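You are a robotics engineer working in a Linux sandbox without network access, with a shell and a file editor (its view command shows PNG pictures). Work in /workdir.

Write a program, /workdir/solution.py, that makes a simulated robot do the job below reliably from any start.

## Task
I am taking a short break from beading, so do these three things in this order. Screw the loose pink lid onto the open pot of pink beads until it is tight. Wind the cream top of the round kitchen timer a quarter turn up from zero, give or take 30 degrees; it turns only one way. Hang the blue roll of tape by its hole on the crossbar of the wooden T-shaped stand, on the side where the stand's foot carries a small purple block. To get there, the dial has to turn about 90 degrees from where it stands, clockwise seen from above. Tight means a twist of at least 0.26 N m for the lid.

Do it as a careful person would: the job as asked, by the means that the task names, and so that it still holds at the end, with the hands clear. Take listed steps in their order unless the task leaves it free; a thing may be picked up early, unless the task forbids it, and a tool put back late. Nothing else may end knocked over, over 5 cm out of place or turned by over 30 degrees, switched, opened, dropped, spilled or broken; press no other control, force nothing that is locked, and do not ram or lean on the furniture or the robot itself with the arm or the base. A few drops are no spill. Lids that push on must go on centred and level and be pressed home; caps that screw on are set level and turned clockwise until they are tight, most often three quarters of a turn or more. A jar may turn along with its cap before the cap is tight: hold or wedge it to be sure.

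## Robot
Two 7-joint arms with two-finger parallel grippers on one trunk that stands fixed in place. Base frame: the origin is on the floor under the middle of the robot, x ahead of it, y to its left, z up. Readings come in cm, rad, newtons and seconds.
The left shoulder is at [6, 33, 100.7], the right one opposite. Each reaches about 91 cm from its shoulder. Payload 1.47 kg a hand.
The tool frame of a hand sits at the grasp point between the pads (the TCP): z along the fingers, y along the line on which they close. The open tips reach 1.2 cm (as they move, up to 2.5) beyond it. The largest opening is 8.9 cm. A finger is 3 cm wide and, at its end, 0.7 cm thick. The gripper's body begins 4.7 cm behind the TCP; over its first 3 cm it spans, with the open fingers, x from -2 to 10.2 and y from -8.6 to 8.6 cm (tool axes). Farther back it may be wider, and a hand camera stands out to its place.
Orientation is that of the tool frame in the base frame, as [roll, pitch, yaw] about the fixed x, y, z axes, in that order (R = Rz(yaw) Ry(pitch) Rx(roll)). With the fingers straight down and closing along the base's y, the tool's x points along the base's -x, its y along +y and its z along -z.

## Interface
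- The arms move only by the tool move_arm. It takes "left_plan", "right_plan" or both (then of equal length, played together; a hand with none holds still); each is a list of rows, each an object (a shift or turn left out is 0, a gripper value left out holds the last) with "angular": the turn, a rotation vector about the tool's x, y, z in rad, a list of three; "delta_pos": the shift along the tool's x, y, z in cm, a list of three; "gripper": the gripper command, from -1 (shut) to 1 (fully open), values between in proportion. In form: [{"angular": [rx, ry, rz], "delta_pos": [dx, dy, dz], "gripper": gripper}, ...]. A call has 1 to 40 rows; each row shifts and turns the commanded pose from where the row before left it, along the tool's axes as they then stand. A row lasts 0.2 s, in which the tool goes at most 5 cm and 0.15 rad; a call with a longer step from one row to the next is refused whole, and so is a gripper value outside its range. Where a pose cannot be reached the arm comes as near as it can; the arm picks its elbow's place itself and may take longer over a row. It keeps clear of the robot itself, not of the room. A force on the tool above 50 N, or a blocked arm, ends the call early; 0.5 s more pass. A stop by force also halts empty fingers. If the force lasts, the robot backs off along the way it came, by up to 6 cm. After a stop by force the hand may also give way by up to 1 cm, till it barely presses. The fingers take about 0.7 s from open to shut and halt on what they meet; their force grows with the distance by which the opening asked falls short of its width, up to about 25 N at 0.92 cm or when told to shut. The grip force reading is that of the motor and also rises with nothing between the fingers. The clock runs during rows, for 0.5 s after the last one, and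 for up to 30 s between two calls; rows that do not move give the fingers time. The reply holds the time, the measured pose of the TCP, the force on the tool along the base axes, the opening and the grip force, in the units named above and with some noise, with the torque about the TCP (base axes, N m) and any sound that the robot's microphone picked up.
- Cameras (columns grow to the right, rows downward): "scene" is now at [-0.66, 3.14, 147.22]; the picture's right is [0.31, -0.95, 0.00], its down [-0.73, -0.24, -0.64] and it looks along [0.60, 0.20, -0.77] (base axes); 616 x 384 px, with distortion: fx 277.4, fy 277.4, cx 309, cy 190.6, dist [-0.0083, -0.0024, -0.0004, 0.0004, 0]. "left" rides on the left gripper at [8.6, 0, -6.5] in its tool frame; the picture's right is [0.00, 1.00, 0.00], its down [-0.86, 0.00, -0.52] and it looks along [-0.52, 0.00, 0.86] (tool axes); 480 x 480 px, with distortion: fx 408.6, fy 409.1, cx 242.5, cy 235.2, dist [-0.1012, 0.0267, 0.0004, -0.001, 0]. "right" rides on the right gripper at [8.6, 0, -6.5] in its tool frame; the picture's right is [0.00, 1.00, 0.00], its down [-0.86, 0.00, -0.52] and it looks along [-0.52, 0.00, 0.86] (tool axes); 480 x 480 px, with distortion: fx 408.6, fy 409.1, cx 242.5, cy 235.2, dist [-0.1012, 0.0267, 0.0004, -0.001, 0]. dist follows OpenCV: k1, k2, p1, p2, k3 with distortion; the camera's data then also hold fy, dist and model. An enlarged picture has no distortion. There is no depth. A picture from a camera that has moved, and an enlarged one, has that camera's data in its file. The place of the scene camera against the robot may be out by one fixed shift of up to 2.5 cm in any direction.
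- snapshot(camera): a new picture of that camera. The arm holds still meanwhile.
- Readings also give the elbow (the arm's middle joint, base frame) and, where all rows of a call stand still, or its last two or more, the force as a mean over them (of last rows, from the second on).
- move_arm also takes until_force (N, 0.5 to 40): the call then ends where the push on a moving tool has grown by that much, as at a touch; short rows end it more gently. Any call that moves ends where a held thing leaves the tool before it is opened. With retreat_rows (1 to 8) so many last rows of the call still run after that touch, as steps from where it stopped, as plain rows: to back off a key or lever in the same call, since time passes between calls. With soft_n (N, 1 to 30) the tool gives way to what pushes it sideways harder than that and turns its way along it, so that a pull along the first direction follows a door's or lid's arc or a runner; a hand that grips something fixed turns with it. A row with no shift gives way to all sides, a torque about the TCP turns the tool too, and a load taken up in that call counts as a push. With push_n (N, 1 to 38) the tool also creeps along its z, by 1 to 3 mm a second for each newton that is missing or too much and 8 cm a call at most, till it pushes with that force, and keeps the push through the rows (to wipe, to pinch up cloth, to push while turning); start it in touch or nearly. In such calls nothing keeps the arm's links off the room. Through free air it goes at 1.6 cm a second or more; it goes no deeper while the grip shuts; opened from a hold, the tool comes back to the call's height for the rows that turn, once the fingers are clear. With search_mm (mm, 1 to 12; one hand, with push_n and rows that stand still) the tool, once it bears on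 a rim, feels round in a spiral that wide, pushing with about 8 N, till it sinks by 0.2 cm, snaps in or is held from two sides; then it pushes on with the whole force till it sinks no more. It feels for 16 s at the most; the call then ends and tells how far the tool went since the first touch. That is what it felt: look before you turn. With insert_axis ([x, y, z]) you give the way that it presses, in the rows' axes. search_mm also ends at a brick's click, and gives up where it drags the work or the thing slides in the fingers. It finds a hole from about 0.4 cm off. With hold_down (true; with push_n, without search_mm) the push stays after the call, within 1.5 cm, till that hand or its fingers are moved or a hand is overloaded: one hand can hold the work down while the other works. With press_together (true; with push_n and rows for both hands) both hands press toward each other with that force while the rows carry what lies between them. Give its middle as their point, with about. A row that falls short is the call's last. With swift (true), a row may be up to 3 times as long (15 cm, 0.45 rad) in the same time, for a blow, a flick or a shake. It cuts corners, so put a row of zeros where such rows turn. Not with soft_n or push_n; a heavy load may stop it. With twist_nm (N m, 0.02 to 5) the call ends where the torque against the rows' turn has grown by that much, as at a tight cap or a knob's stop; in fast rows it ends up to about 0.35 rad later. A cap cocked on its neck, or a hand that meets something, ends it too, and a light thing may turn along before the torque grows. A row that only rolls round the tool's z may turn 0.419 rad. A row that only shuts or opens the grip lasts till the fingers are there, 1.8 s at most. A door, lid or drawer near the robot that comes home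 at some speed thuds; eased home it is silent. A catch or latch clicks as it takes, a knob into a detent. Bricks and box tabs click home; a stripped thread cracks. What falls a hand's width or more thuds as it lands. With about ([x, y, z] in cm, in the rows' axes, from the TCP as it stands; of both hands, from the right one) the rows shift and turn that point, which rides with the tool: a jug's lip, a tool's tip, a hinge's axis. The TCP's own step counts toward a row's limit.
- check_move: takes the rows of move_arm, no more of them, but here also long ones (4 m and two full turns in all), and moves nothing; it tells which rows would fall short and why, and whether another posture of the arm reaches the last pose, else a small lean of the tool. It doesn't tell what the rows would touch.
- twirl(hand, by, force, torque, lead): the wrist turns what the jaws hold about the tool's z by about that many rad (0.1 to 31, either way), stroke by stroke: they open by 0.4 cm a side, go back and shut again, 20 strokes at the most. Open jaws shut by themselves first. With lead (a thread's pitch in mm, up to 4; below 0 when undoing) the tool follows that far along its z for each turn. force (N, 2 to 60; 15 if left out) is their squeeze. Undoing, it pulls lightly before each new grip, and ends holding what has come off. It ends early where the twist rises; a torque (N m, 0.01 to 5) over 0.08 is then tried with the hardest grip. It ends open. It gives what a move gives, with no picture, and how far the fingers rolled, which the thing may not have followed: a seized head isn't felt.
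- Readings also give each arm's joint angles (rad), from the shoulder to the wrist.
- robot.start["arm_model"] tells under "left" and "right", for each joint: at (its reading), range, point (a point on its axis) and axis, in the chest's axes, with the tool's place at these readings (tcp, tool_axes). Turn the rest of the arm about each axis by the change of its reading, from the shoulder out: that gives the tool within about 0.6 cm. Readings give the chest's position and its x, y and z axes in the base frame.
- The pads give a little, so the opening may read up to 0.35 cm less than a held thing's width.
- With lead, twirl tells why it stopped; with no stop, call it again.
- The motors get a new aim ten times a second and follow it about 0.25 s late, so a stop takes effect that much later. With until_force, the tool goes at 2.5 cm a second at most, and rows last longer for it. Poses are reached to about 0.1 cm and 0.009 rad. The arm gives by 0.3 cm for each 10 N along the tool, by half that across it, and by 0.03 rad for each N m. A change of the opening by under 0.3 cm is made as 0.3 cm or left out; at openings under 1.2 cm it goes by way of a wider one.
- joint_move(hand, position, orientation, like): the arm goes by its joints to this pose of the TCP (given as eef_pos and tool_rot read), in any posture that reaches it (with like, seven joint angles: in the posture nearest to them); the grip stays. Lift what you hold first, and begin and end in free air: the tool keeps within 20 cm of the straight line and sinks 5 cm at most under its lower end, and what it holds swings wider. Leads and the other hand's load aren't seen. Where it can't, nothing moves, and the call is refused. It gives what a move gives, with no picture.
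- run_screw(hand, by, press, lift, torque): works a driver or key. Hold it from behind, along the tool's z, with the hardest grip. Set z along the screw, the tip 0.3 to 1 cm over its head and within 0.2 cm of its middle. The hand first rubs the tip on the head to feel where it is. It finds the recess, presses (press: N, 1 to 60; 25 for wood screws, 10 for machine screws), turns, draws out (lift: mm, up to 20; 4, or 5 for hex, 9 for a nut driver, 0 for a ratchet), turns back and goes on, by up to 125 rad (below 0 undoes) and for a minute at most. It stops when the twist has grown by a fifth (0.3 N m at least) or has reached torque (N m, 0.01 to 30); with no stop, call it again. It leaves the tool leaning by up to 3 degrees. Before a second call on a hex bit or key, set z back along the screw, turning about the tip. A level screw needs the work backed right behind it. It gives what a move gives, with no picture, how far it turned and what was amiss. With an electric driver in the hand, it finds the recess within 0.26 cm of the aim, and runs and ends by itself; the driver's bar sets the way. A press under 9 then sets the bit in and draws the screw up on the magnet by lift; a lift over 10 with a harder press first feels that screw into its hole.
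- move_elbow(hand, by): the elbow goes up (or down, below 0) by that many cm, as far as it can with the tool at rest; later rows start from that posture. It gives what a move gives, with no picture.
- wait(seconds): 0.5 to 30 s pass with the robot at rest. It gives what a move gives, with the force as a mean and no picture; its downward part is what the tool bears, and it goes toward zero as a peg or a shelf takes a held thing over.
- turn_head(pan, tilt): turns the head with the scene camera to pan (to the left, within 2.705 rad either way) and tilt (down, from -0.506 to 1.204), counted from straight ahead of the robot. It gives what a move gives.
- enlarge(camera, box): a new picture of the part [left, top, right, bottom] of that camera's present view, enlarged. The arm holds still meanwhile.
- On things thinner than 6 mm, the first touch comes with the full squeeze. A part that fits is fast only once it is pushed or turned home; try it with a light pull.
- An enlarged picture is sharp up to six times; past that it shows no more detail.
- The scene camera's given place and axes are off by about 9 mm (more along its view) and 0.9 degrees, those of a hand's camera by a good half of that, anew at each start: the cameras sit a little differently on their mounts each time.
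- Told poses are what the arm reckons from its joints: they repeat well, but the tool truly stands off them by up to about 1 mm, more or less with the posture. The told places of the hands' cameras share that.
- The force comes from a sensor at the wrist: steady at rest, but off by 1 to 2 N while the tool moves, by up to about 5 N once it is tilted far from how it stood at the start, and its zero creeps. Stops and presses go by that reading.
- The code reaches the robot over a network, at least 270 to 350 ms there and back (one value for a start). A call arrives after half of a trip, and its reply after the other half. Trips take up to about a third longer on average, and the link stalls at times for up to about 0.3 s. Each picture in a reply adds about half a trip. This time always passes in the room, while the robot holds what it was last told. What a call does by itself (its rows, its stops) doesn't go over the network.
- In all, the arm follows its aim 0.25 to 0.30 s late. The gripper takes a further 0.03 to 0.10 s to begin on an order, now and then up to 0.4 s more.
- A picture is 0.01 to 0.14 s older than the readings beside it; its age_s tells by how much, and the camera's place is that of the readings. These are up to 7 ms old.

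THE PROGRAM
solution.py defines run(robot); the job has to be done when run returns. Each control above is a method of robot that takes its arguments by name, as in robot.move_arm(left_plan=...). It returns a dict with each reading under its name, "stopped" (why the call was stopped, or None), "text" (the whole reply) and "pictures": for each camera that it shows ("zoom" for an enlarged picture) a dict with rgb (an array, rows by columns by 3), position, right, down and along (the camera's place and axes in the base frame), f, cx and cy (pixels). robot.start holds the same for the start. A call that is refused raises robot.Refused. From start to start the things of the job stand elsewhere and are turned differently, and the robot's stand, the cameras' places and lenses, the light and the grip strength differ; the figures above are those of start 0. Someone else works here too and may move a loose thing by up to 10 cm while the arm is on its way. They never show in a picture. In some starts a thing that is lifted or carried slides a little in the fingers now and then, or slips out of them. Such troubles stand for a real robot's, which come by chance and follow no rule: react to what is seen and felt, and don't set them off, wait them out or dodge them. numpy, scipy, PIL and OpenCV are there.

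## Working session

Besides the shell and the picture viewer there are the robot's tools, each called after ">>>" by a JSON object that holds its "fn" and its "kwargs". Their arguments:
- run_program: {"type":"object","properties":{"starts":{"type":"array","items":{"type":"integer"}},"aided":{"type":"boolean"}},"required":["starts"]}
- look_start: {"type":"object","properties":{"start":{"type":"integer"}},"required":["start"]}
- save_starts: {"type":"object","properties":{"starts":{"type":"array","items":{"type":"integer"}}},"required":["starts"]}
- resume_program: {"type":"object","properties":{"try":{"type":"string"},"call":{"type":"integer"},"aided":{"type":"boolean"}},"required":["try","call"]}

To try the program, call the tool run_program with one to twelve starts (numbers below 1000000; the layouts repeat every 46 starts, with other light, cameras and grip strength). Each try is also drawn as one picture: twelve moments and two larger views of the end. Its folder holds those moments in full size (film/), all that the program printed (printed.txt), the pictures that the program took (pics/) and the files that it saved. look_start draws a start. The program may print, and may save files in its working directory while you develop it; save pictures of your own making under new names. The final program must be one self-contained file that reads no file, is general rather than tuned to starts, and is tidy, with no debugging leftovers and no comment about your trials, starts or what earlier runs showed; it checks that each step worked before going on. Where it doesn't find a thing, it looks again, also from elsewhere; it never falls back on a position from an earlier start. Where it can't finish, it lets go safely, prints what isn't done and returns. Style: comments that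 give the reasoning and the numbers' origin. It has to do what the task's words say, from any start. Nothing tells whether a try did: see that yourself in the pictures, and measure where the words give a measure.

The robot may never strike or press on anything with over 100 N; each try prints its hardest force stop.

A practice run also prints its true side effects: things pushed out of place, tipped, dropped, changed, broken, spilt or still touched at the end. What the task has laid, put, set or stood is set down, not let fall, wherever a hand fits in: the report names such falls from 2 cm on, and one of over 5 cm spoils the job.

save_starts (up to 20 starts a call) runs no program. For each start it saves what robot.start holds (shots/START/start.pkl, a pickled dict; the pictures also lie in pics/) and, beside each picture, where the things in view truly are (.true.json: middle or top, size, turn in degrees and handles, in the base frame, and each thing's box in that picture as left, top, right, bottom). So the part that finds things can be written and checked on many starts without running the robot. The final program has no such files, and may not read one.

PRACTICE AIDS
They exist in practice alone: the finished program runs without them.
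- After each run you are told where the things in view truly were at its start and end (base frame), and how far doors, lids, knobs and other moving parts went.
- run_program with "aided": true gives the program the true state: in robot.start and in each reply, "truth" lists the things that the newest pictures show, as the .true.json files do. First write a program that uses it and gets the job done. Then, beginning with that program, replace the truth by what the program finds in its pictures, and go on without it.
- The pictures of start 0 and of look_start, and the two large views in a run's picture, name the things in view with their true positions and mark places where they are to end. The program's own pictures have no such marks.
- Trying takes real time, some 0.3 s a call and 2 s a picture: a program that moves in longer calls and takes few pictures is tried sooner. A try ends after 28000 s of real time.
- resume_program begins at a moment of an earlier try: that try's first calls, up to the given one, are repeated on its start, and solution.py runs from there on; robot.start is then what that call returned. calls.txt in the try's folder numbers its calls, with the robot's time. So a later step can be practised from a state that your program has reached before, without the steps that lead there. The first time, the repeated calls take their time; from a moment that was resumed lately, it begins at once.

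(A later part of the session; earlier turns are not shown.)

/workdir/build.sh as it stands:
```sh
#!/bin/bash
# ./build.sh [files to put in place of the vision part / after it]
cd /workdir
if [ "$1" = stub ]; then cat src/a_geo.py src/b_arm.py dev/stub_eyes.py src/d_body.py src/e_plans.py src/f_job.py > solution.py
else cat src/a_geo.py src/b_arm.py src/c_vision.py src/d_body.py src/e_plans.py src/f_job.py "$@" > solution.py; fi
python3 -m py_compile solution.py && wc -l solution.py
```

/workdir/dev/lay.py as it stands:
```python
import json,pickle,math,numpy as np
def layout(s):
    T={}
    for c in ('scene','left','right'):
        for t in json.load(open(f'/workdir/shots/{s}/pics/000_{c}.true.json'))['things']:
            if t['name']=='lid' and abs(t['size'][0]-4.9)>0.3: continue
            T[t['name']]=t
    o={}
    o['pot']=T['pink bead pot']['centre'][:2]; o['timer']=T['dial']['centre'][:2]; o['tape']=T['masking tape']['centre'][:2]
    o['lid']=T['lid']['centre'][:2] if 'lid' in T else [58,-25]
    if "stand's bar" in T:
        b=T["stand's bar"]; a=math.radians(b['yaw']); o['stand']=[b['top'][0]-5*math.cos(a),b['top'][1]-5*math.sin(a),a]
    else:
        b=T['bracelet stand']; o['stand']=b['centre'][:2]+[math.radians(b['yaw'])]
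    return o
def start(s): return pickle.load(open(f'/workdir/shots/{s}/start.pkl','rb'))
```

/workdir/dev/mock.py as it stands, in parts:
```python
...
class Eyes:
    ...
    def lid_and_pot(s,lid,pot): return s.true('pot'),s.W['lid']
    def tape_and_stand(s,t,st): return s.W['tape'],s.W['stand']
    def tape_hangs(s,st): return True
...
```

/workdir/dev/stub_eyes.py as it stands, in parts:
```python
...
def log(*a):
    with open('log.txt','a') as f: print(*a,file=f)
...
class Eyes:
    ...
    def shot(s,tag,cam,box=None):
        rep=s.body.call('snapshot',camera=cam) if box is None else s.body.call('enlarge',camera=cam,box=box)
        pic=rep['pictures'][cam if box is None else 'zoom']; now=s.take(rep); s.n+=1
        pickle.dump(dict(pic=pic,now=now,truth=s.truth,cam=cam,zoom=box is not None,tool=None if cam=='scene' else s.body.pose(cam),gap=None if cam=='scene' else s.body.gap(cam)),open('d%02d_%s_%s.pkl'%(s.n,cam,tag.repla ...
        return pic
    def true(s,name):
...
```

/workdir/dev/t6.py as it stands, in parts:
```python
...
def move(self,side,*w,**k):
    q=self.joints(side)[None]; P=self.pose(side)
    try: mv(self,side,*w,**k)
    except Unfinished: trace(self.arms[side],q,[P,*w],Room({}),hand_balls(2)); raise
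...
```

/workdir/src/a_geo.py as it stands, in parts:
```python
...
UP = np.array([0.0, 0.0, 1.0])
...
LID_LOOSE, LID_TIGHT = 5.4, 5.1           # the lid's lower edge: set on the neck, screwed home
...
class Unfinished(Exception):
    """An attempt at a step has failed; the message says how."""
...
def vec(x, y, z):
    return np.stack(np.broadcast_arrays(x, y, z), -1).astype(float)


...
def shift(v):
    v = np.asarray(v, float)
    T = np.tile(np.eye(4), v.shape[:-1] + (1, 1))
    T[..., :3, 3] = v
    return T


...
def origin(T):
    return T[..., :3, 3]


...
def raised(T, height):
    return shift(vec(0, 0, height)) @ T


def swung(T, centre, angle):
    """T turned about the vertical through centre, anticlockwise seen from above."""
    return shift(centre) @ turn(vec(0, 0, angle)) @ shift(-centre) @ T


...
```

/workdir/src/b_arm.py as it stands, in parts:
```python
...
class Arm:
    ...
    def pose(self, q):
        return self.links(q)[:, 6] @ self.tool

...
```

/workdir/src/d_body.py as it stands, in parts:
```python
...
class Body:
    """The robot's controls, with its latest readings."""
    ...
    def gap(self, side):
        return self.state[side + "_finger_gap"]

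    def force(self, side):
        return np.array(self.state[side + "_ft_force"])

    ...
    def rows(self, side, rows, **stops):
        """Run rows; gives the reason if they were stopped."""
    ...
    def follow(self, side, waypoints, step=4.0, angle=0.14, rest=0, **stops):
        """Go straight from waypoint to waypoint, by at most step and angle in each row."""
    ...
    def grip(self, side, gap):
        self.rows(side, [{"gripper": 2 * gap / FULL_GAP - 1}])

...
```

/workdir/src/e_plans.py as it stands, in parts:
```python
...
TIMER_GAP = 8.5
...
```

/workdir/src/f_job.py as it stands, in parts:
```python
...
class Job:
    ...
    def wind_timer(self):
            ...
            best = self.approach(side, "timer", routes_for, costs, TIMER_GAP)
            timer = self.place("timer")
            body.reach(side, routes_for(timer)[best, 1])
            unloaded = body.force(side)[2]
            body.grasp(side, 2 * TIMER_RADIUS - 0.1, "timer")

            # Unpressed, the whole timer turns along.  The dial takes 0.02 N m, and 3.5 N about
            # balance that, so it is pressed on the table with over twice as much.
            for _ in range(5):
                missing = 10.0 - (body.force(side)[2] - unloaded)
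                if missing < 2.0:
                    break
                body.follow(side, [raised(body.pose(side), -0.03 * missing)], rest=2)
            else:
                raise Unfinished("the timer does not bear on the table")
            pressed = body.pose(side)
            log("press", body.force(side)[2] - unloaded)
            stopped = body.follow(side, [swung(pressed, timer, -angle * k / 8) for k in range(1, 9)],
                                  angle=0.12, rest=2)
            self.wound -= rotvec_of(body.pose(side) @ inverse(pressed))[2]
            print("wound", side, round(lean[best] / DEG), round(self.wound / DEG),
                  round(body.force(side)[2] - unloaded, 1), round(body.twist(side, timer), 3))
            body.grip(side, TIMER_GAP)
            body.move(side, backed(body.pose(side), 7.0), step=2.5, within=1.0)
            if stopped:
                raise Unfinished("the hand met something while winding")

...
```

```bash
cd /workdir && sed -i "s/return s.W\['tape'\],s.W\['stand'\]/return t,s.W['stand']/" dev/mock.py; export OMP_NUM_THREADS=1 OPENBLAS_NUM_THREADS=1; (python3 dev/mock.py "range(0,10)" > /tmp/m1 &  python3 dev/mock.py "range(10,20)" > /tmp/m2; wait); cat /tmp/m1 /tmp/m2; ./build.sh stub; (nohup python3 dev/mock.py "range(100,160)" q > /tmp/m3 2>&1 &)
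```

```text
0 209s jm36 cpu15 [] wound right -12|hang 6.8 
1 240s jm39 cpu23 [[67.0, -12.0], [58.0, -13.0]] wound left 0|hang 5.6 
2 231s jm34 cpu29 [[38.0, -14.0], [43.0, -21.0]] wound right 0|hang 5.8 
3 243s jm38 cpu22 [[44.0, -10.0], [58.0, -8.0]] wound right 0|hang 12.8 
4 246s jm42 cpu21 [[65.0, -33.0], [60.0, -33.0]] wound right 0|hang 7.0 
5 207s jm34 cpu16 [] wound right 0|hang 6.0 
6 241s jm38 cpu23 [[78.0, -31.0], [60.0, -31.0]] wound left 0|hang 6.0 
7 206s jm33 cpu13 [] wound right 0|hang 10.0 
8 203s jm32 cpu17 [] wound right 0|hang 7.5 
9 200s jm31 cpu17 [] wound right 0|hang 5.6 
10 210s jm35 cpu13 [] wound right 0|hang 10.7 
11 237s jm37 cpu22 [[64.0, -39.0], [60.0, -34.0]] wound right 0|hang 5.9 
12 203s jm31 cpu12 [] wound right 0|hang 10.6 
13 251s jm43 cpu16 [[66.0, -12.0], [63.0, -11.0]] wound right -24|hang 10.7 
14 202s jm32 cpu23 [] wound left -12|hang 6.5 
15 205s jm34 cpu17 [] wound left 0|hang 6.2 
16 212s jm37 cpu13 [] wound right 0|hang 9.2 
17 210s jm35 cpu19 [] wound right 0|hang 6.0 
18 240s jm38 cpu20 [[66.0, -18.0], [60.0, -21.0]] wound left 0|hang 5.7 
19 213s jm37 cpu19 [] wound right -12|hang 5.9 
1253 solution.py
```

>>> {"fn": "run_program", "kwargs": {"starts": [0,13], "aided": true}}

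```text
start 0: the program ran to its end; ended at 221 s after 124 calls; force stops 0; side effects: none; picture: runs/016_start0/film.png
truly, at the start (base frame, cm): pink bead pot middle [56.8, -11.0, 78.0], turned -99.0 degrees; dial middle [78.0, -23.6, 79.8], turned to 0.0 degrees (shut 0.0, open 355.0); masking tape middle [55.3, 37.9, 76.2], turned 43.0 degrees; stand's bar top [70.7, 18.2, 92.8], turned -126.0 degrees; lid middle [58.0, -20.0, 75.6], turned -90.0 degrees
truly, at the end (base frame, cm): pink bead pot middle [57.2, -10.9, 78.0], turned -118.0 degrees; dial middle [78.2, -23.7, 79.8], turned to 0.3 degrees (shut 0.0, open 355.0); masking tape middle [55.3, 37.9, 76.2], turned 43.0 degrees; stand's bar top [70.7, 18.2, 92.8], turned -126.0 degrees; kitchen timer middle [78.2, -23.7, 76.7], turned 135.0 degrees; sorting bowl middle [80.0, -35.0, 76.9], turned -90.0 degrees; loose blue loom band middle [76.7, -16.1, 75.1]; loose blue loom band middle [74.9, -16.0, 75.1]; snapped band middle [85.2, -19.7, 75.1]; loose blue loom band middle [77.5, -13.8, 75.1]; loose blue loom band middle [78.1, -12.9, 75.1]; loose blue loom band middle [76.8, -11.9, 75.2]; loose blue loom band middle [74.4, -12.1, 75.1]; loose pink loom band middle [82.9, -12.9, 75.1]; loose pink loom band middle [84.0, -13.0, 75.2]; loose blue loom band middle [76.5, -10.0, 75.1]
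truly, parts that move: dial turns from 0 (shut) to 355 (open) degrees: 0 at the start, 0 to 0.3 on the way, 0.3 at the end; tool drawer slides from 0 (shut) to 280 (open) mm: 0 at the start, 0 to 0 on the way, 0 at the end; band drawer slides from 0 (shut) to 280 (open) mm: 0 at the start, 0 to 0 on the way, 0 at the end; band box lid turns from 0 (shut) to 115 (open) degrees: 115 at the start, 115 to 115 on the way, 115 at the end
seat 0.01 True
tight 2 22 0.43
wind_timer: the timer does not bear on the table

start 13: the program ran to its end; ended at 274 s after 147 calls; force stops 0; side effects: none; picture: runs/016_start13/film.png
truly, at the start (base frame, cm): pink bead pot middle [66.0, -11.5, 78.0], turned -101.0 degrees; dial middle [81.9, -33.8, 79.8], turned to 0.0 degrees (shut 0.0, open 355.0); masking tape middle [56.8, 23.4, 76.2], turned 65.0 degrees; stand's bar top [79.5, 8.8, 92.8], turned 4.0 degrees; lid middle [63.0, -30.0, 75.6], turned -90.0 degrees
truly, at the end (base frame, cm): pink bead pot middle [66.3, -11.3, 78.0], turned -119.0 degrees; dial middle [81.8, -33.7, 79.8], turned to 0.1 degrees (shut 0.0, open 355.0); masking tape middle [56.8, 23.4, 76.2], turned 65.0 degrees; stand's bar top [79.5, 8.8, 92.8], turned 4.0 degrees; kitchen timer middle [81.8, -33.7, 76.7], turned -48.0 degrees; sorting bowl middle [85.0, -45.0, 76.9], turned -90.0 degrees; loose blue loom band middle [79.9, -26.0, 75.1]; loose blue loom band middle [81.7, -26.1, 75.1]; snapped band middle [90.2, -29.8, 75.1]; loose blue loom band middle [82.5, -23.8, 75.1]; loose blue loom band middle [83.1, -22.9, 75.1]; loose blue loom band middle [79.4, -22.2, 75.1]; loose blue loom band middle [81.8, -21.9, 75.2]; loose pink loom band middle [87.9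, -22.9, 75.1]; loose blue loom band middle [81.5, -20.0, 75.1]; loose pink loom band middle [89.0, -23.0, 75.2]
truly, parts that move: dial turns from 0 (shut) to 355 (open) degrees: 0 at the start, 0 to 0.1 on the way, 0.1 at the end; tool drawer slides from 0 (shut) to 280 (open) mm: 0 at the start, 0 to 0 on the way, 0 at the end; band drawer slides from 0 (shut) to 280 (open) mm: 0 at the start, 0 to 0 on the way, 0 at the end
seat 0.05 True
tight 2 22 0.43
wind_timer: the timer does not bear on the table
```

```bash
cd /workdir; cat runs/016_start0/log.txt; tail -12 runs/016_start13/log.txt; cat dev/e4.py | head -30
```

```text
look lid [0. 0. 0.] 20.3
look tape [0. 0. 0.] 39.6
done get_ready 54.5
look pot [0. 0. 0.] 62.4
look lid [0. 0. 0.] 69.2
lid in hand [ 0.02 -0.03 -0.05] 1
look closed pot [0.4 0.1 0. ] 95.7
look closed pot [0. 0. 0.] 109.6
look closed pot [0.1 0.  0. ] 124.0
stroke 0 10 0.028 4.92 [-0.2 -1.   0.1] -0.065
stroke 0 20 0.05 4.92 [-1.3 -1.2  2.7] -0.101
stroke 0 30 0.033 4.92 [-1.2 -2.1  2.8] -0.095
stroke 0 40 0.018 4.92 [ 0.4 -2.5  0.4] -0.064
stroke 0 50 0.025 4.92 [ 0.7 -3.2  0.1] -0.1
stroke 0 60 0.026 4.92 [ 0.3 -3.   0.4] -0.083
stroke 1 10 0.008 4.88 [-0.5  0.3  0. ] -0.054
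stroke 1 20 0.028 4.88 [-0.4  0.  -0.3] -0.057
stroke 1 30 0.022 4.88 [ 0.2 -0.4 -1.2] -0.051
stroke 1 40 0.04 4.88 [-0.2 -0.7 -0.7] -0.032
stroke 1 50 0.017 4.88 [-0.9 -0.9 -0.8] -0.027
stroke 1 60 0.032 4.88 [ 0.1 -0.1 -0.6] -0.094
stroke 2 10 0.187 4.88 [-3.  -0.8  2.5] -0.23
stroke 2 14 0.286 4.88 [-3.2 -0.6  2.6] -0.304
stroke 2 18 0.35 4.88 [-4.  -0.5  4.2] -0.403
stroke 2 22 0.43 4.88 [-3.9 -0.1  4.4] -0.475
look closed pot [-0.1  0.   0. ] 179.3
done close_pot 185.3
done return_pot 185.3
look timer [0. 0. 0.] 201.5
stroke 1 50 0.02 4.91 [-2.9 -1.9  0. ] -0.041
stroke 1 60 0.171 4.91 [-1.6 -1.5  0. ] -0.145
stroke 2 10 0.32 4.89 [-1.4 -1.5  0.2] -0.285
stroke 2 14 0.323 4.89 [-0.8 -1.9 -0.1] -0.305
stroke 2 18 0.3 4.89 [-0.7 -2.9 -0.1] -0.337
stroke 2 22 0.435 4.89 [-1.5 -3.2  1.6] -0.474
look closed pot [ 0.  -0.1  0. ] 201.6
done close_pot 210.6
look closed pot [ 0.  -0.1  0. ] 225.9
look closed pot [0.  0.1 0. ] 240.2
done return_pot 240.2
look timer [0. 0. 0.] 253.7
def run(robot):
    b=Bot(robot); h='left'
    def look(n):
        b.take(robot.snapshot(camera=h)); t=b.truth.get(n); p,R=b.pose(h); log('   truth',t and (t['centre'],t.get('tilt')),np.round(np.array(t['centre'])-p,1)); return np.array(t['centre'])
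    b.go('left',[36,36,110],down(0.3)); look('masking tape')
    Y=math.pi/2
    for k in range(3):
        tape=np.array(b.truth['masking tape']['centre'])
        b.go(h,[tape[0]-4.7,tape[1],100],down(Y),gap=5)
        b.go(h,[tape[0]-4.7,tape[1],84],down(Y),gap=5); tape=look('masking tape')
        b.go(h,[tape[0]-4.7,tape[1],84],down(Y)); b.go(h,[tape[0]-4.7,tape[1],77.8],down(Y)); b.grip(h,0); b.show('tape grip',h)
        for d in ([0,0,80],[0,0,84],[0,0,92],[-5,10,92],[0,0,100],[-5,10,100],[5,10,100],[-5,10,92],[0,0,92],[0,0,79]):
            b.go(h,[tape[0]-4.7+d[0],tape[1]+d[1],d[2]],down(Y)); b.show('carry',h)
            if b.last['left_finger_gap']<1: break
        look('masking tape')
        if b.last['left_finger_gap']>1: b.go(h,[tape[0]-4.7,tape[1],77],down(Y),step=0.4,until_force=3)
        b.grip(h,5); p,R=b.pose(h); b.go(h,[p[0],p[1],100])
    b.go(h,[15,70,110]); robot.turn_head(pan=2.5,tilt=-0.4)
```

```bash
cd /workdir; tail -14 runs/016_start0/calls.txt | tr '\n' ';'; cat > /tmp/x.py <<'E'
def run(robot):
    b=Body(robot); s='right'
    def show(t): log(t,origin(b.pose(s)).round(2),b.force(s),b.gap(s),b.state['stopped'])
    show('start')
    for k in range(8):
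        b.follow(s,[raised(b.pose(s),-0.3)],rest=2); show(k)
        if b.force(s)[2]>14: break
    b.rows(s,[{}]*3); show('still')
    p=b.pose(s); c=vec(78.1,-23.6,75)
    for k in range(4):
        b.follow(s,[swung(b.pose(s),c,-0.44)],rest=2); show('turn')
E
cat src/a_geo.py src/b_arm.py dev/stub_eyes.py src/d_body.py /tmp/x.py > solution.py
```

```text
111 192.6 s enlarge;112 195.7 s move_arm;113 199.0 s joint_move;114 201.5 s joint_move;115 201.9 s snapshot;116 207.5 s move_arm;117 209.7 s move_arm;118 211.2 s move_arm;119 212.8 s move_arm;120 214.3 s move_arm;121 215.9 s move_arm;122 217.4 s move_arm;123 219.2 s move_arm;124 221.3 s move_arm;
```

>>> {"fn": "resume_program", "kwargs": {"try": "016_start0", "call": 117, "aided": true}}

```text
start 0: the program ran to its end; ended at 228 s after 10 calls; force stops 0; side effects: timer/top is still touched; picture: runs/017_start0/film.png
truly, at the start (base frame, cm): pink bead pot middle [56.8, -11.0, 78.0], turned -99.0 degrees; dial middle [78.0, -23.6, 79.8], turned to 0.0 degrees (shut 0.0, open 355.0); masking tape middle [55.3, 37.9, 76.2], turned 43.0 degrees; stand's bar top [70.7, 18.2, 92.8], turned -126.0 degrees; lid middle [58.0, -20.0, 75.6], turned -90.0 degrees
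truly, at the end (base frame, cm): pink bead pot middle [57.2, -10.9, 78.0], turned -118.0 degrees; dial middle [78.4, -23.7, 79.8], turned to 101.3 degrees (shut 0.0, open 355.0); masking tape middle [55.3, 37.9, 76.2], turned 43.0 degrees; stand's bar top [70.7, 18.2, 92.8], turned -126.0 degrees; kitchen timer middle [78.4, -23.7, 76.7], turned 135.0 degrees; loose blue loom band middle [76.7, -16.1, 75.1]; snapped band middle [85.2, -19.7, 75.1]; loose blue loom band middle [74.9, -16.0, 75.1]; loose blue loom band middle [78.1, -12.9, 75.1]; sorting bowl middle [80.0, -35.0, 76.9], turned -90.0 degrees; loose pink loom band middle [82.9, -12.9, 75.1]; loose blue loom band middle [76.8, -11.9, 75.2]; loose blue loom band middle [74.4, -12.1, 75.1]; loose pink loom band middle [84.0, -13.0, 75.2]; loose blue loom band middle [76.5, -10.0, 75.1]; loose pink loom band middle [86.1, -11.9, 75.1]
truly, parts that move: dial turns from 0 (shut) to 355 (open) degrees: 0 at the start, 0 to 101.3 on the way, 101.3 at the end; tool drawer slides from 0 (shut) to 280 (open) mm: 0 at the start, 0 to 0 on the way, 0 at the end; band drawer slides from 0 (shut) to 280 (open) mm: 0 at the start, 0 to 0 on the way, 0 at the end
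```

```bash
cd /workdir; cat $(ls -d runs/017*)/log.txt; cat /tmp/m3
```

```text
start [ 77.94 -24.01  81.36] [ 0.1 -0.1 -0.1] 6.19 None
0 [ 77.94 -24.01  81.36] [-1.9 -0.4  3.6] 6.19 None
1 [ 77.99 -24.    81.36] [-3.1 -0.4  6.8] 6.19 None
2 [ 77.98 -23.98  81.36] [-2.6 -0.6  8.9] 6.19 None
3 [ 78.   -23.98  81.36] [-4.6 -0.8 12.4] 6.19 None
4 [ 78.09 -23.98  81.35] [-5.5 -1.  15. ] 6.19 None
still [ 78.11 -23.97  81.35] [-4.6 -1.1 14.9] 6.19 None
turn [ 78.06 -23.84  81.35] [-3.8  0.3 14.4] 6.19 None
turn [ 78.   -23.69  81.34] [-4.2  0.9 14.5] 6.19 None
turn [ 78.02 -23.52  81.34] [-1.6  2.  14.3] 6.19 None
turn [ 78.12 -23.39  81.34] [-1.5  3.5 14.4] 6.19 None
```

```bash
cd /workdir && python3 - <<'E'
s=open('src/f_job.py').read()
old=s[s.index("            for _ in range(5):\n                missing"):s.index("            pressed = body.pose(side)")]
new='''            depth = 0.0
            while body.force(side)[2] - unloaded < 8.0:
                if depth > 2.0:
                    raise Unfinished("the timer does not bear on the table")
                body.follow(side, [raised(body.pose(side), -0.3)], rest=2)
                depth += 0.3
'''
s=s.replace(old,new)
s=s.replace('''            body.grip(side, TIMER_GAP)
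            body.move(side, backed''','''            body.follow(side, [raised(body.pose(side), depth - 0.1)])
            body.grip(side, TIMER_GAP)
            body.move(side, backed''')
open('src/f_job.py','w').write(s)
E
./build.sh stub; cat /tmp/m3
```

```text
1253 solution.py
```

>>> {"fn": "run_program", "kwargs": {"starts": [3,7,14,6], "aided": true}}

```text
start 3: the program ran to its end; ended at 141 s after 80 calls; force stops 0; side effects: bead pot pink was pushed out of place; picture: runs/018_start3/film.png
truly, at the start (base frame, cm): pink bead pot middle [43.9, -10.0, 78.0], turned 113.0 degrees; dial middle [70.1, -11.7, 79.8], turned to 0.0 degrees (shut 0.0, open 355.0); masking tape middle [33.9, 32.2, 76.2], turned -3.0 degrees; stand's bar top [37.2, 1.7, 92.8], turned -128.0 degrees; bracelet stand middle [40.3, 5.7, 85.1], turned -128.0 degrees; loom base middle [39.9, 2.4, 76.8], turned -128.0 degrees; lid middle [33.0, -30.0, 75.6], turned -90.0 degrees; loose blue loom band middle [49.4, -22.1, 75.1]; loose blue loom band middle [49.9, -26.0, 75.1]; loose blue loom band middle [51.5, -20.0, 75.1]; loose blue loom band middle [51.8, -21.9, 75.2]; loose blue loom band middle [51.7, -26.1, 75.1]; loose blue loom band middle [52.5, -23.8, 75.1]; loose blue loom band middle [53.1, -22.9, 75.1]; loom hook middle [58.8, -4.2, 75.3], turned 48.0 degrees; loose pink loom band middle [57.9, -22.9, 75.1]
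truly, at the end (base frame, cm): pink bead pot middle [58.3, -7.3, 78.4], turned 108.0 degrees; dial middle [70.1, -11.7, 79.8], turned to 0.0 degrees (shut 0.0, open 355.0); masking tape middle [33.9, 32.2, 76.2], turned -3.0 degrees; stand's bar top [37.2, 1.7, 92.8], turned -128.0 degrees; lid middle [58.7, -7.9, 81.2], turned 139.0 degrees; end loop of the fishtail middle [64.1, -2.7, 75.2]; loom hook middle [58.7, -4.1, 75.3], turned 47.0 degrees; blue band on the pegs middle [69.5, 0.9, 76.7]; pink band woven into the fishtail middle [69.5, 0.9, 76.1]; unfinished fishtail bracelet middle [68.4, -2.1, 75.4]; peg loom middle [71.0, 11.7, 76.1], turned 81.0 degrees; kitchen timer middle [70.1, -11.7, 76.7], turned -118.0 degrees; bracelet stand middle [40.3, 5.7, 85.1], turned -128.0 degrees; blue and white loom bracelet middle [79.4, 4.8, 75.7]; loose pink loom band middle [60.7, -17.7, 75.1]; loom base middle [39.9, 2.4, 76.8], turned -128.0 degrees
truly, parts that move: dial turns from 0 (shut) to 355 (open) degrees: 0 at the start, 0 to 0 on the way, 0 at the end; kitchen scale tare button slides from 0 (shut) to 2 (open) mm: -0 at the start, -0 to -0 on the way, -0 at the end; tool drawer slides from 0 (shut) to 280 (open) mm: 0 at the start, 0 to 0 on the way, 0 at the end; band drawer slides from 0 (shut) to 280 (open) mm: 0 at the start, 0 to 0 on the way, 0 at the end
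seat 0.05 True
close_pot: the fingers shut at 5.6 cm, not on the pot

start 7: the program ran to its end; ended at 287 s after 164 calls; force stops 0; side effects: none; picture: runs/018_start7/film.png
truly, at the start (base frame, cm): pink bead pot middle [54.7, -14.2, 78.0], turned -120.0 degrees; dial middle [72.0, -9.7, 79.8], turned to 0.0 degrees (shut 0.0, open 355.0); masking tape middle [59.1, 27.7, 76.2], turned -68.0 degrees; stand's bar top [65.5, 5.2, 92.8], turned -36.0 degrees; bracelet stand middle [61.4, 8.1, 85.1], turned -36.0 degrees; lid middle [53.0, -25.0, 75.6], turned -90.0 degrees; loom base middle [64.7, 7.8, 76.8], turned -36.0 degrees; loose blue loom band middle [69.9, -21.0, 75.1]; loose blue loom band middle [69.4, -17.2, 75.1]
truly, at the end (base frame, cm): pink bead pot middle [55.1, -14.1, 78.0], turned -133.0 degrees; dial middle [72.0, -9.7, 79.8], turned to 96.4 degrees (shut 0.0, open 355.0); masking tape middle [66.1, 4.7, 89.0], turned -153.0 degrees; stand's bar top [65.5, 5.2, 92.8], turned -36.0 degrees
truly, parts that move: dial turns from 0 (shut) to 355 (open) degrees: 0 at the start, 0 to 102.4 on the way, 96.4 at the end; tool drawer slides from 0 (shut) to 280 (open) mm: 0 at the start, 0 to 0 on the way, 0 at the end; band drawer slides from 0 (shut) to 280 (open) mm: 0 at the start, 0 to 0 on the way, 0 at the end
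seat 0.63 True
seat 0.67 True
seat 0.08 True
tight 2 18 0.42
wound right 0 101 8.7 0.021
hang 10.0 True [ 0.03 -0.09 -0.28]
tape at [ 5.8 -0.1 14. ] 92

start 14: the program ran to its end; ended at 263 s after 150 calls; force stops 0; side effects: none; picture: runs/018_start14/film.png
truly, at the start (base frame, cm): pink bead pot middle [53.2, -11.6, 78.0], turned -41.0 degrees; dial middle [75.6, 12.9, 79.8], turned to 0.0 degrees (shut 0.0, open 355.0); masking tape middle [45.5, 16.5, 76.2], turned 8.0 degrees; stand's bar top [58.9, 17.6, 92.8], turned 86.0 degrees; bracelet stand middle [58.6, 12.6, 85.1], turned 86.0 degrees; lid middle [53.0, -25.0, 75.6], turned -90.0 degrees; loom base middle [57.1, 15.5, 76.8], turned 86.0 degrees; loose blue loom band middle [69.4, -17.2, 75.1]; loose blue loom band middle [69.9, -21.0, 75.1]; loose blue loom band middle [71.5, -15.0, 75.1]; loose blue loom band middle [71.8, -16.9, 75.2]; loose blue loom band middle [71.7, -21.1, 75.1]; loose blue loom band middle [72.5, -18.8, 75.1]; loose blue loom band middle [73.1, -17.9, 75.1]; kitchen timer middle [75.6, 12.9, 76.7], turned 71.0 degrees; tool drawer middle [59.2, -23.0, 65.1], slid to 0.0 (shut 0.0, open 28.0)
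truly, at the end (base frame, cm): pink bead pot middle [53.5, -11.5, 78.0], turned -56.0 degrees; dial middle [75.5, 12.9, 79.8], turned to 96.7 degrees (shut 0.0, open 355.0); masking tape middle [58.9, 17.6, 88.9], turned 4.0 degrees; stand's bar top [58.9, 17.6, 92.8], turned 86.0 degrees
truly, parts that move: dial turns from 0 (shut) to 355 (open) degrees: 0 at the start, 0 to 102.7 on the way, 96.7 at the end; tool drawer slides from 0 (shut) to 280 (open) mm: 0 at the start, 0 to 0 on the way, 0 at the end; band drawer slides from 0 (shut) to 280 (open) mm: 0 at the start, 0 to 0 on the way, 0 at the end; kitchen scale tare button slides from 0 (shut) to 2 (open) mm: -0 at the start, -0 to -0 on the way, -0 at the end
seat 0.04 True
tight 2 18 0.4
wound left -12 102 10.3 0.02
hang 6.5 True [-0.03 -0.   -0.11]
tape at [ 5.   0.  13.9] 91

start 6: the program crashed; ended at 15 s after 9 calls; force stops 0; side effects: none; picture: runs/018_start6/film.png
truly, at the start (base frame, cm): pink bead pot middle [77.8, -30.8, 78.0], turned 106.0 degrees; dial middle [58.3, -10.7, 79.8], turned to 0.0 degrees (shut 0.0, open 355.0); masking tape middle [53.1, 29.0, 76.2], turned 91.0 degrees; stand's bar top [74.2, 15.6, 92.8], turned 173.0 degrees; kitchen timer middle [58.3, -10.7, 76.7], turned -169.0 degrees
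truly, at the end (base frame, cm): pink bead pot middle [77.8, -30.8, 78.0], turned 106.0 degrees; dial middle [58.3, -10.7, 79.8], turned to 0.0 degrees (shut 0.0, open 355.0); masking tape middle [53.1, 29.0, 76.2], turned 91.0 degrees; stand's bar top [74.2, 15.6, 92.8], turned 173.0 degrees
truly, parts that move: dial turns from 0 (shut) to 355 (open) degrees: 0 at the start, 0 to 0 on the way, 0 at the end
Traceback (most recent call last):
  File "solution.py", line 1248, in run
    step()
    ~~~~^^
  File "solution.py", line 959, in get_ready
    self.survey("stand", "pot", "lid", "timer", "tape")
    ~~~~~~~~~~~^^^^^^^^^^^^^^^^^^^^^^^^^^^^^^^^^^^^^^^^
  File "solution.py", line 909, in survey
    found = self.eyes.survey([self.model(name) for name in names], self.things)
  File "solution.py", line 456, in survey
    s.zoom(n,over,origin(s.true(n))+(10 if n=='stand' else 2)*UP,17 if n=='stand' else 11)
                         ~~~~~~^^^
  File "solution.py", line 448, in true
    return shift([*T[k]['centre'][:2],TABLE])
                   ~^^^
KeyError: 'lid'
```

```bash
cd /workdir; grep -v '^stroke' runs/018_start7/log.txt; grep -v '^stroke' runs/018_start14/log.txt | tail -8; cat /tmp/m3
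```

```text
look lid [0. 0. 0.] 19.0
look tape [0. 0. 0.] 36.2
done get_ready 50.9
look pot [0. 0. 0.] 59.5
look lid [0. 0. 0.] 65.3
lid in hand [-0.05 -0.05  0.02] 0
lid in hand [0.1  0.   0.08] 0
lid in hand [-0.05 -0.08  0.01] 1
look closed pot [0.4 0.2 0. ] 105.1
look closed pot [0. 0. 0.] 119.6
look closed pot [0. 0. 0.] 136.1
look closed pot [0. 0. 0.] 185.8
done close_pot 194.6
done return_pot 194.6
look timer [0. 0. 0.] 211.1
press 9.1
done wind_timer 231.9
look stand [0. 0. 0.] 245.8
look tape [0. 0. 0.] 255.3
tape gap 2.12 9.95753952322515
tape in hand [-0.15  0.17 -0.27] 91 89.68824099291659
stand moved [0. 0. 0.]
done hang_tape 286.1
press 11.0
done wind_timer 206.9
look stand [0. 0. 0.] 218.9
look tape [0. 0. 0.] 235.7
tape gap 2.11 6.5140891893566035
tape in hand [-0.04 -0.02  0.01] 80 80.04930843848592
stand moved [0. 0. 0.]
done hang_tape 262.1
146 211s jm33 cpu10 [[58.0, 5.0], [63.0, -1.0]] wound right 0|hang_tape: found no way to bring the tape to the bar {'pot': [57.7, 5.3], 'lid': [59.6, -23.0], 'timer': [71.5, -33.9], 'tape': [52.9, 16.0], 'stand': [80.5, 19.2, -0.2]}
```

View /workdir/runs/018_start7/film.png

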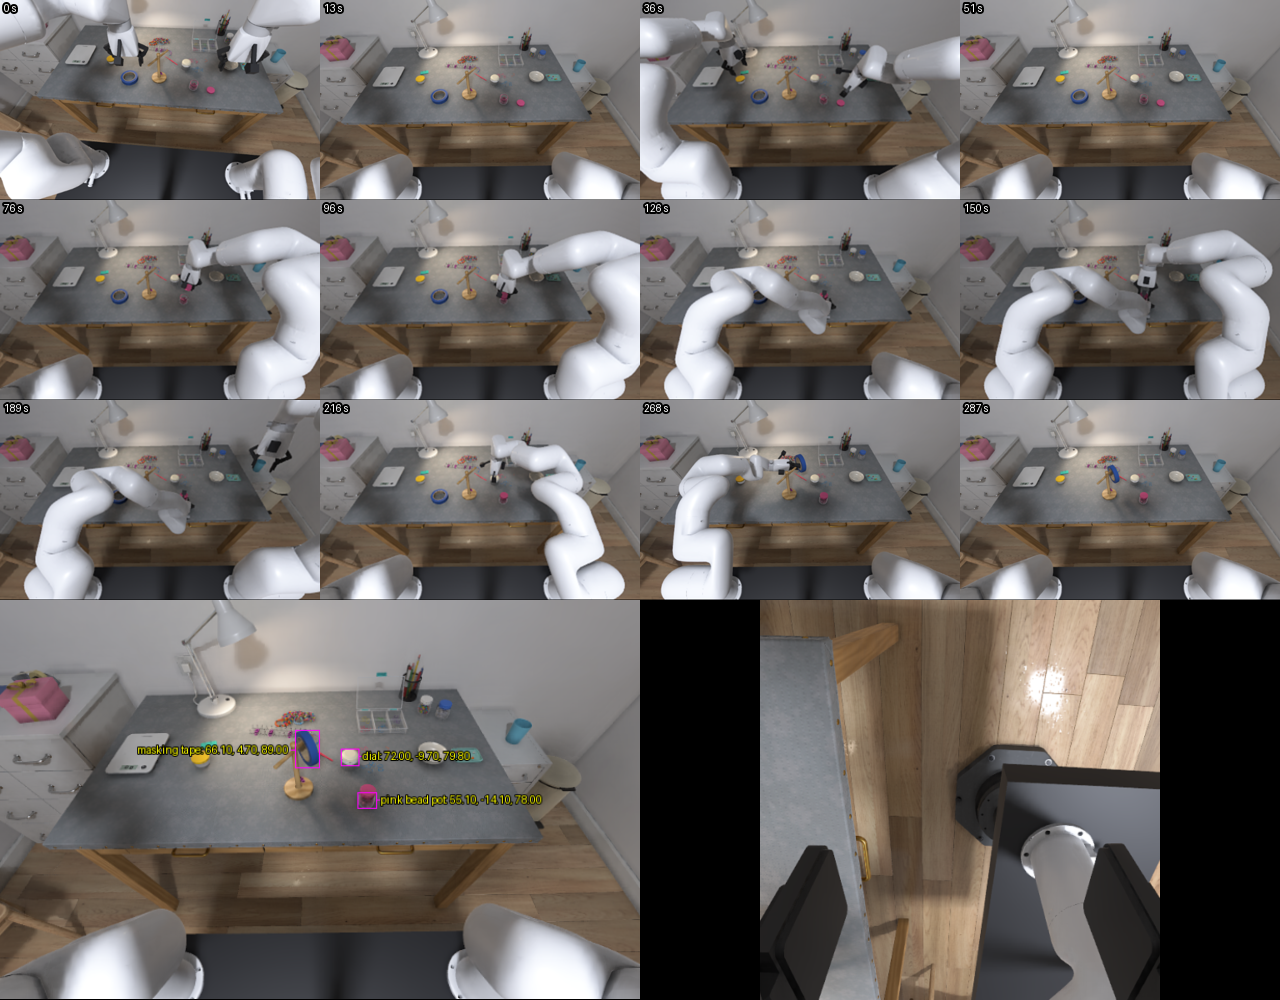

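```bash
cd /workdir; sed -n 42,56p runs/018_start7/calls.txt | tr '\n' ';'; ls runs/018_start7/*.pkl | xargs -n1 basename | tr '\n' ' '; cat > /tmp/x.py <<'E'
def run(robot):
    b=Body(robot); s='right'; e=Eyes(b)
    e.shot('x','right'); c=np.array(e.truth['lid']['centre'])-0.6*UP; pot=origin(e.true('pot'))
    seated=shift(pot+LID_LOOSE*UP-c)@b.pose(s)
    b.move(s,raised(seated,2.4),raised(seated,1.2),within=0.06)
    for ax in (0,1):
        out=[]
        for d in (0,0.07,-0.07,0.14,-0.14,0.21,-0.21,0.28,-0.28):
            v=np.zeros(3); v[ax]=d
            b.move(s,shift(v)@raised(seated,1.0),within=0.05)
            b.follow(s,[shift(v)@raised(seated,-0.6)],step=0.2,until_force=3)
            p=origin(b.pose(s))-origin(seated)
            log(ax,d,p.round(2),b.force(s),b.state['right_torque'])
            b.follow(s,[raised(b.pose(s),1.1-p[2])])
        e.shot('x','right'); log(e.truth['lid'],e.truth['pink bead pot'])
E
cat src/a_geo.py src/b_arm.py dev/stub_eyes.py src/d_body.py /tmp/x.py > solution.py
```

```text
42 59.5 s joint_move;43 59.8 s snapshot;44 63.8 s joint_move;45 65.3 s joint_move;46 65.7 s snapshot;47 71.0 s move_arm;48 72.1 s move_arm;49 74.0 s move_arm;50 75.9 s move_arm;51 76.2 s snapshot;52 78.3 s move_arm;53 79.3 s move_arm;54 80.4 s move_arm;55 82.3 s move_arm;56 84.0 s move_arm;d01_scene_over.pkl d02_scene_stand.pkl d03_scene_pot.pkl d04_scene_lid.pkl d05_scene_timer.pkl d06_scene_tape.pkl d07_right_lid.pkl d08_right_calib.pkl d09_right_calib.pkl d10_right_calib.pkl d11_right_calib.pkl d12_left_tape.pkl d13_left_calib.pkl d14_left_calib.pkl d15_left_calib.pkl d16_left_calib.pkl d17_scene_over.pkl d18_scene_stand.pkl d19_scene_pot.pkl d20_scene_timer.pkl d21_right_pot.pkl d22_right_lid.pkl d23_right_lidpot.pkl d24_right_lidpot.pkl d25_right_lidpot.pkl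 d26_right_closed-pot.pkl d27_left_closed-pot.pkl d28_right_closed-pot.pkl d29_right_closed-pot.pkl d30_scene_over.pkl d31_scene_timer.pkl d32_scene_stand.pkl d33_right_timer.pkl d34_scene_over.pkl d35_scene_stand.pkl d36_scene_tape.pkl d37_scene_timer.pkl d38_left_stand.pkl d39_left_tape.pkl d40_left_tapestand.pkl d41_scene_overheld.pkl d42_scene_standheld.pkl d43_scene_over.pkl d44_scene_hung.pkl 
```

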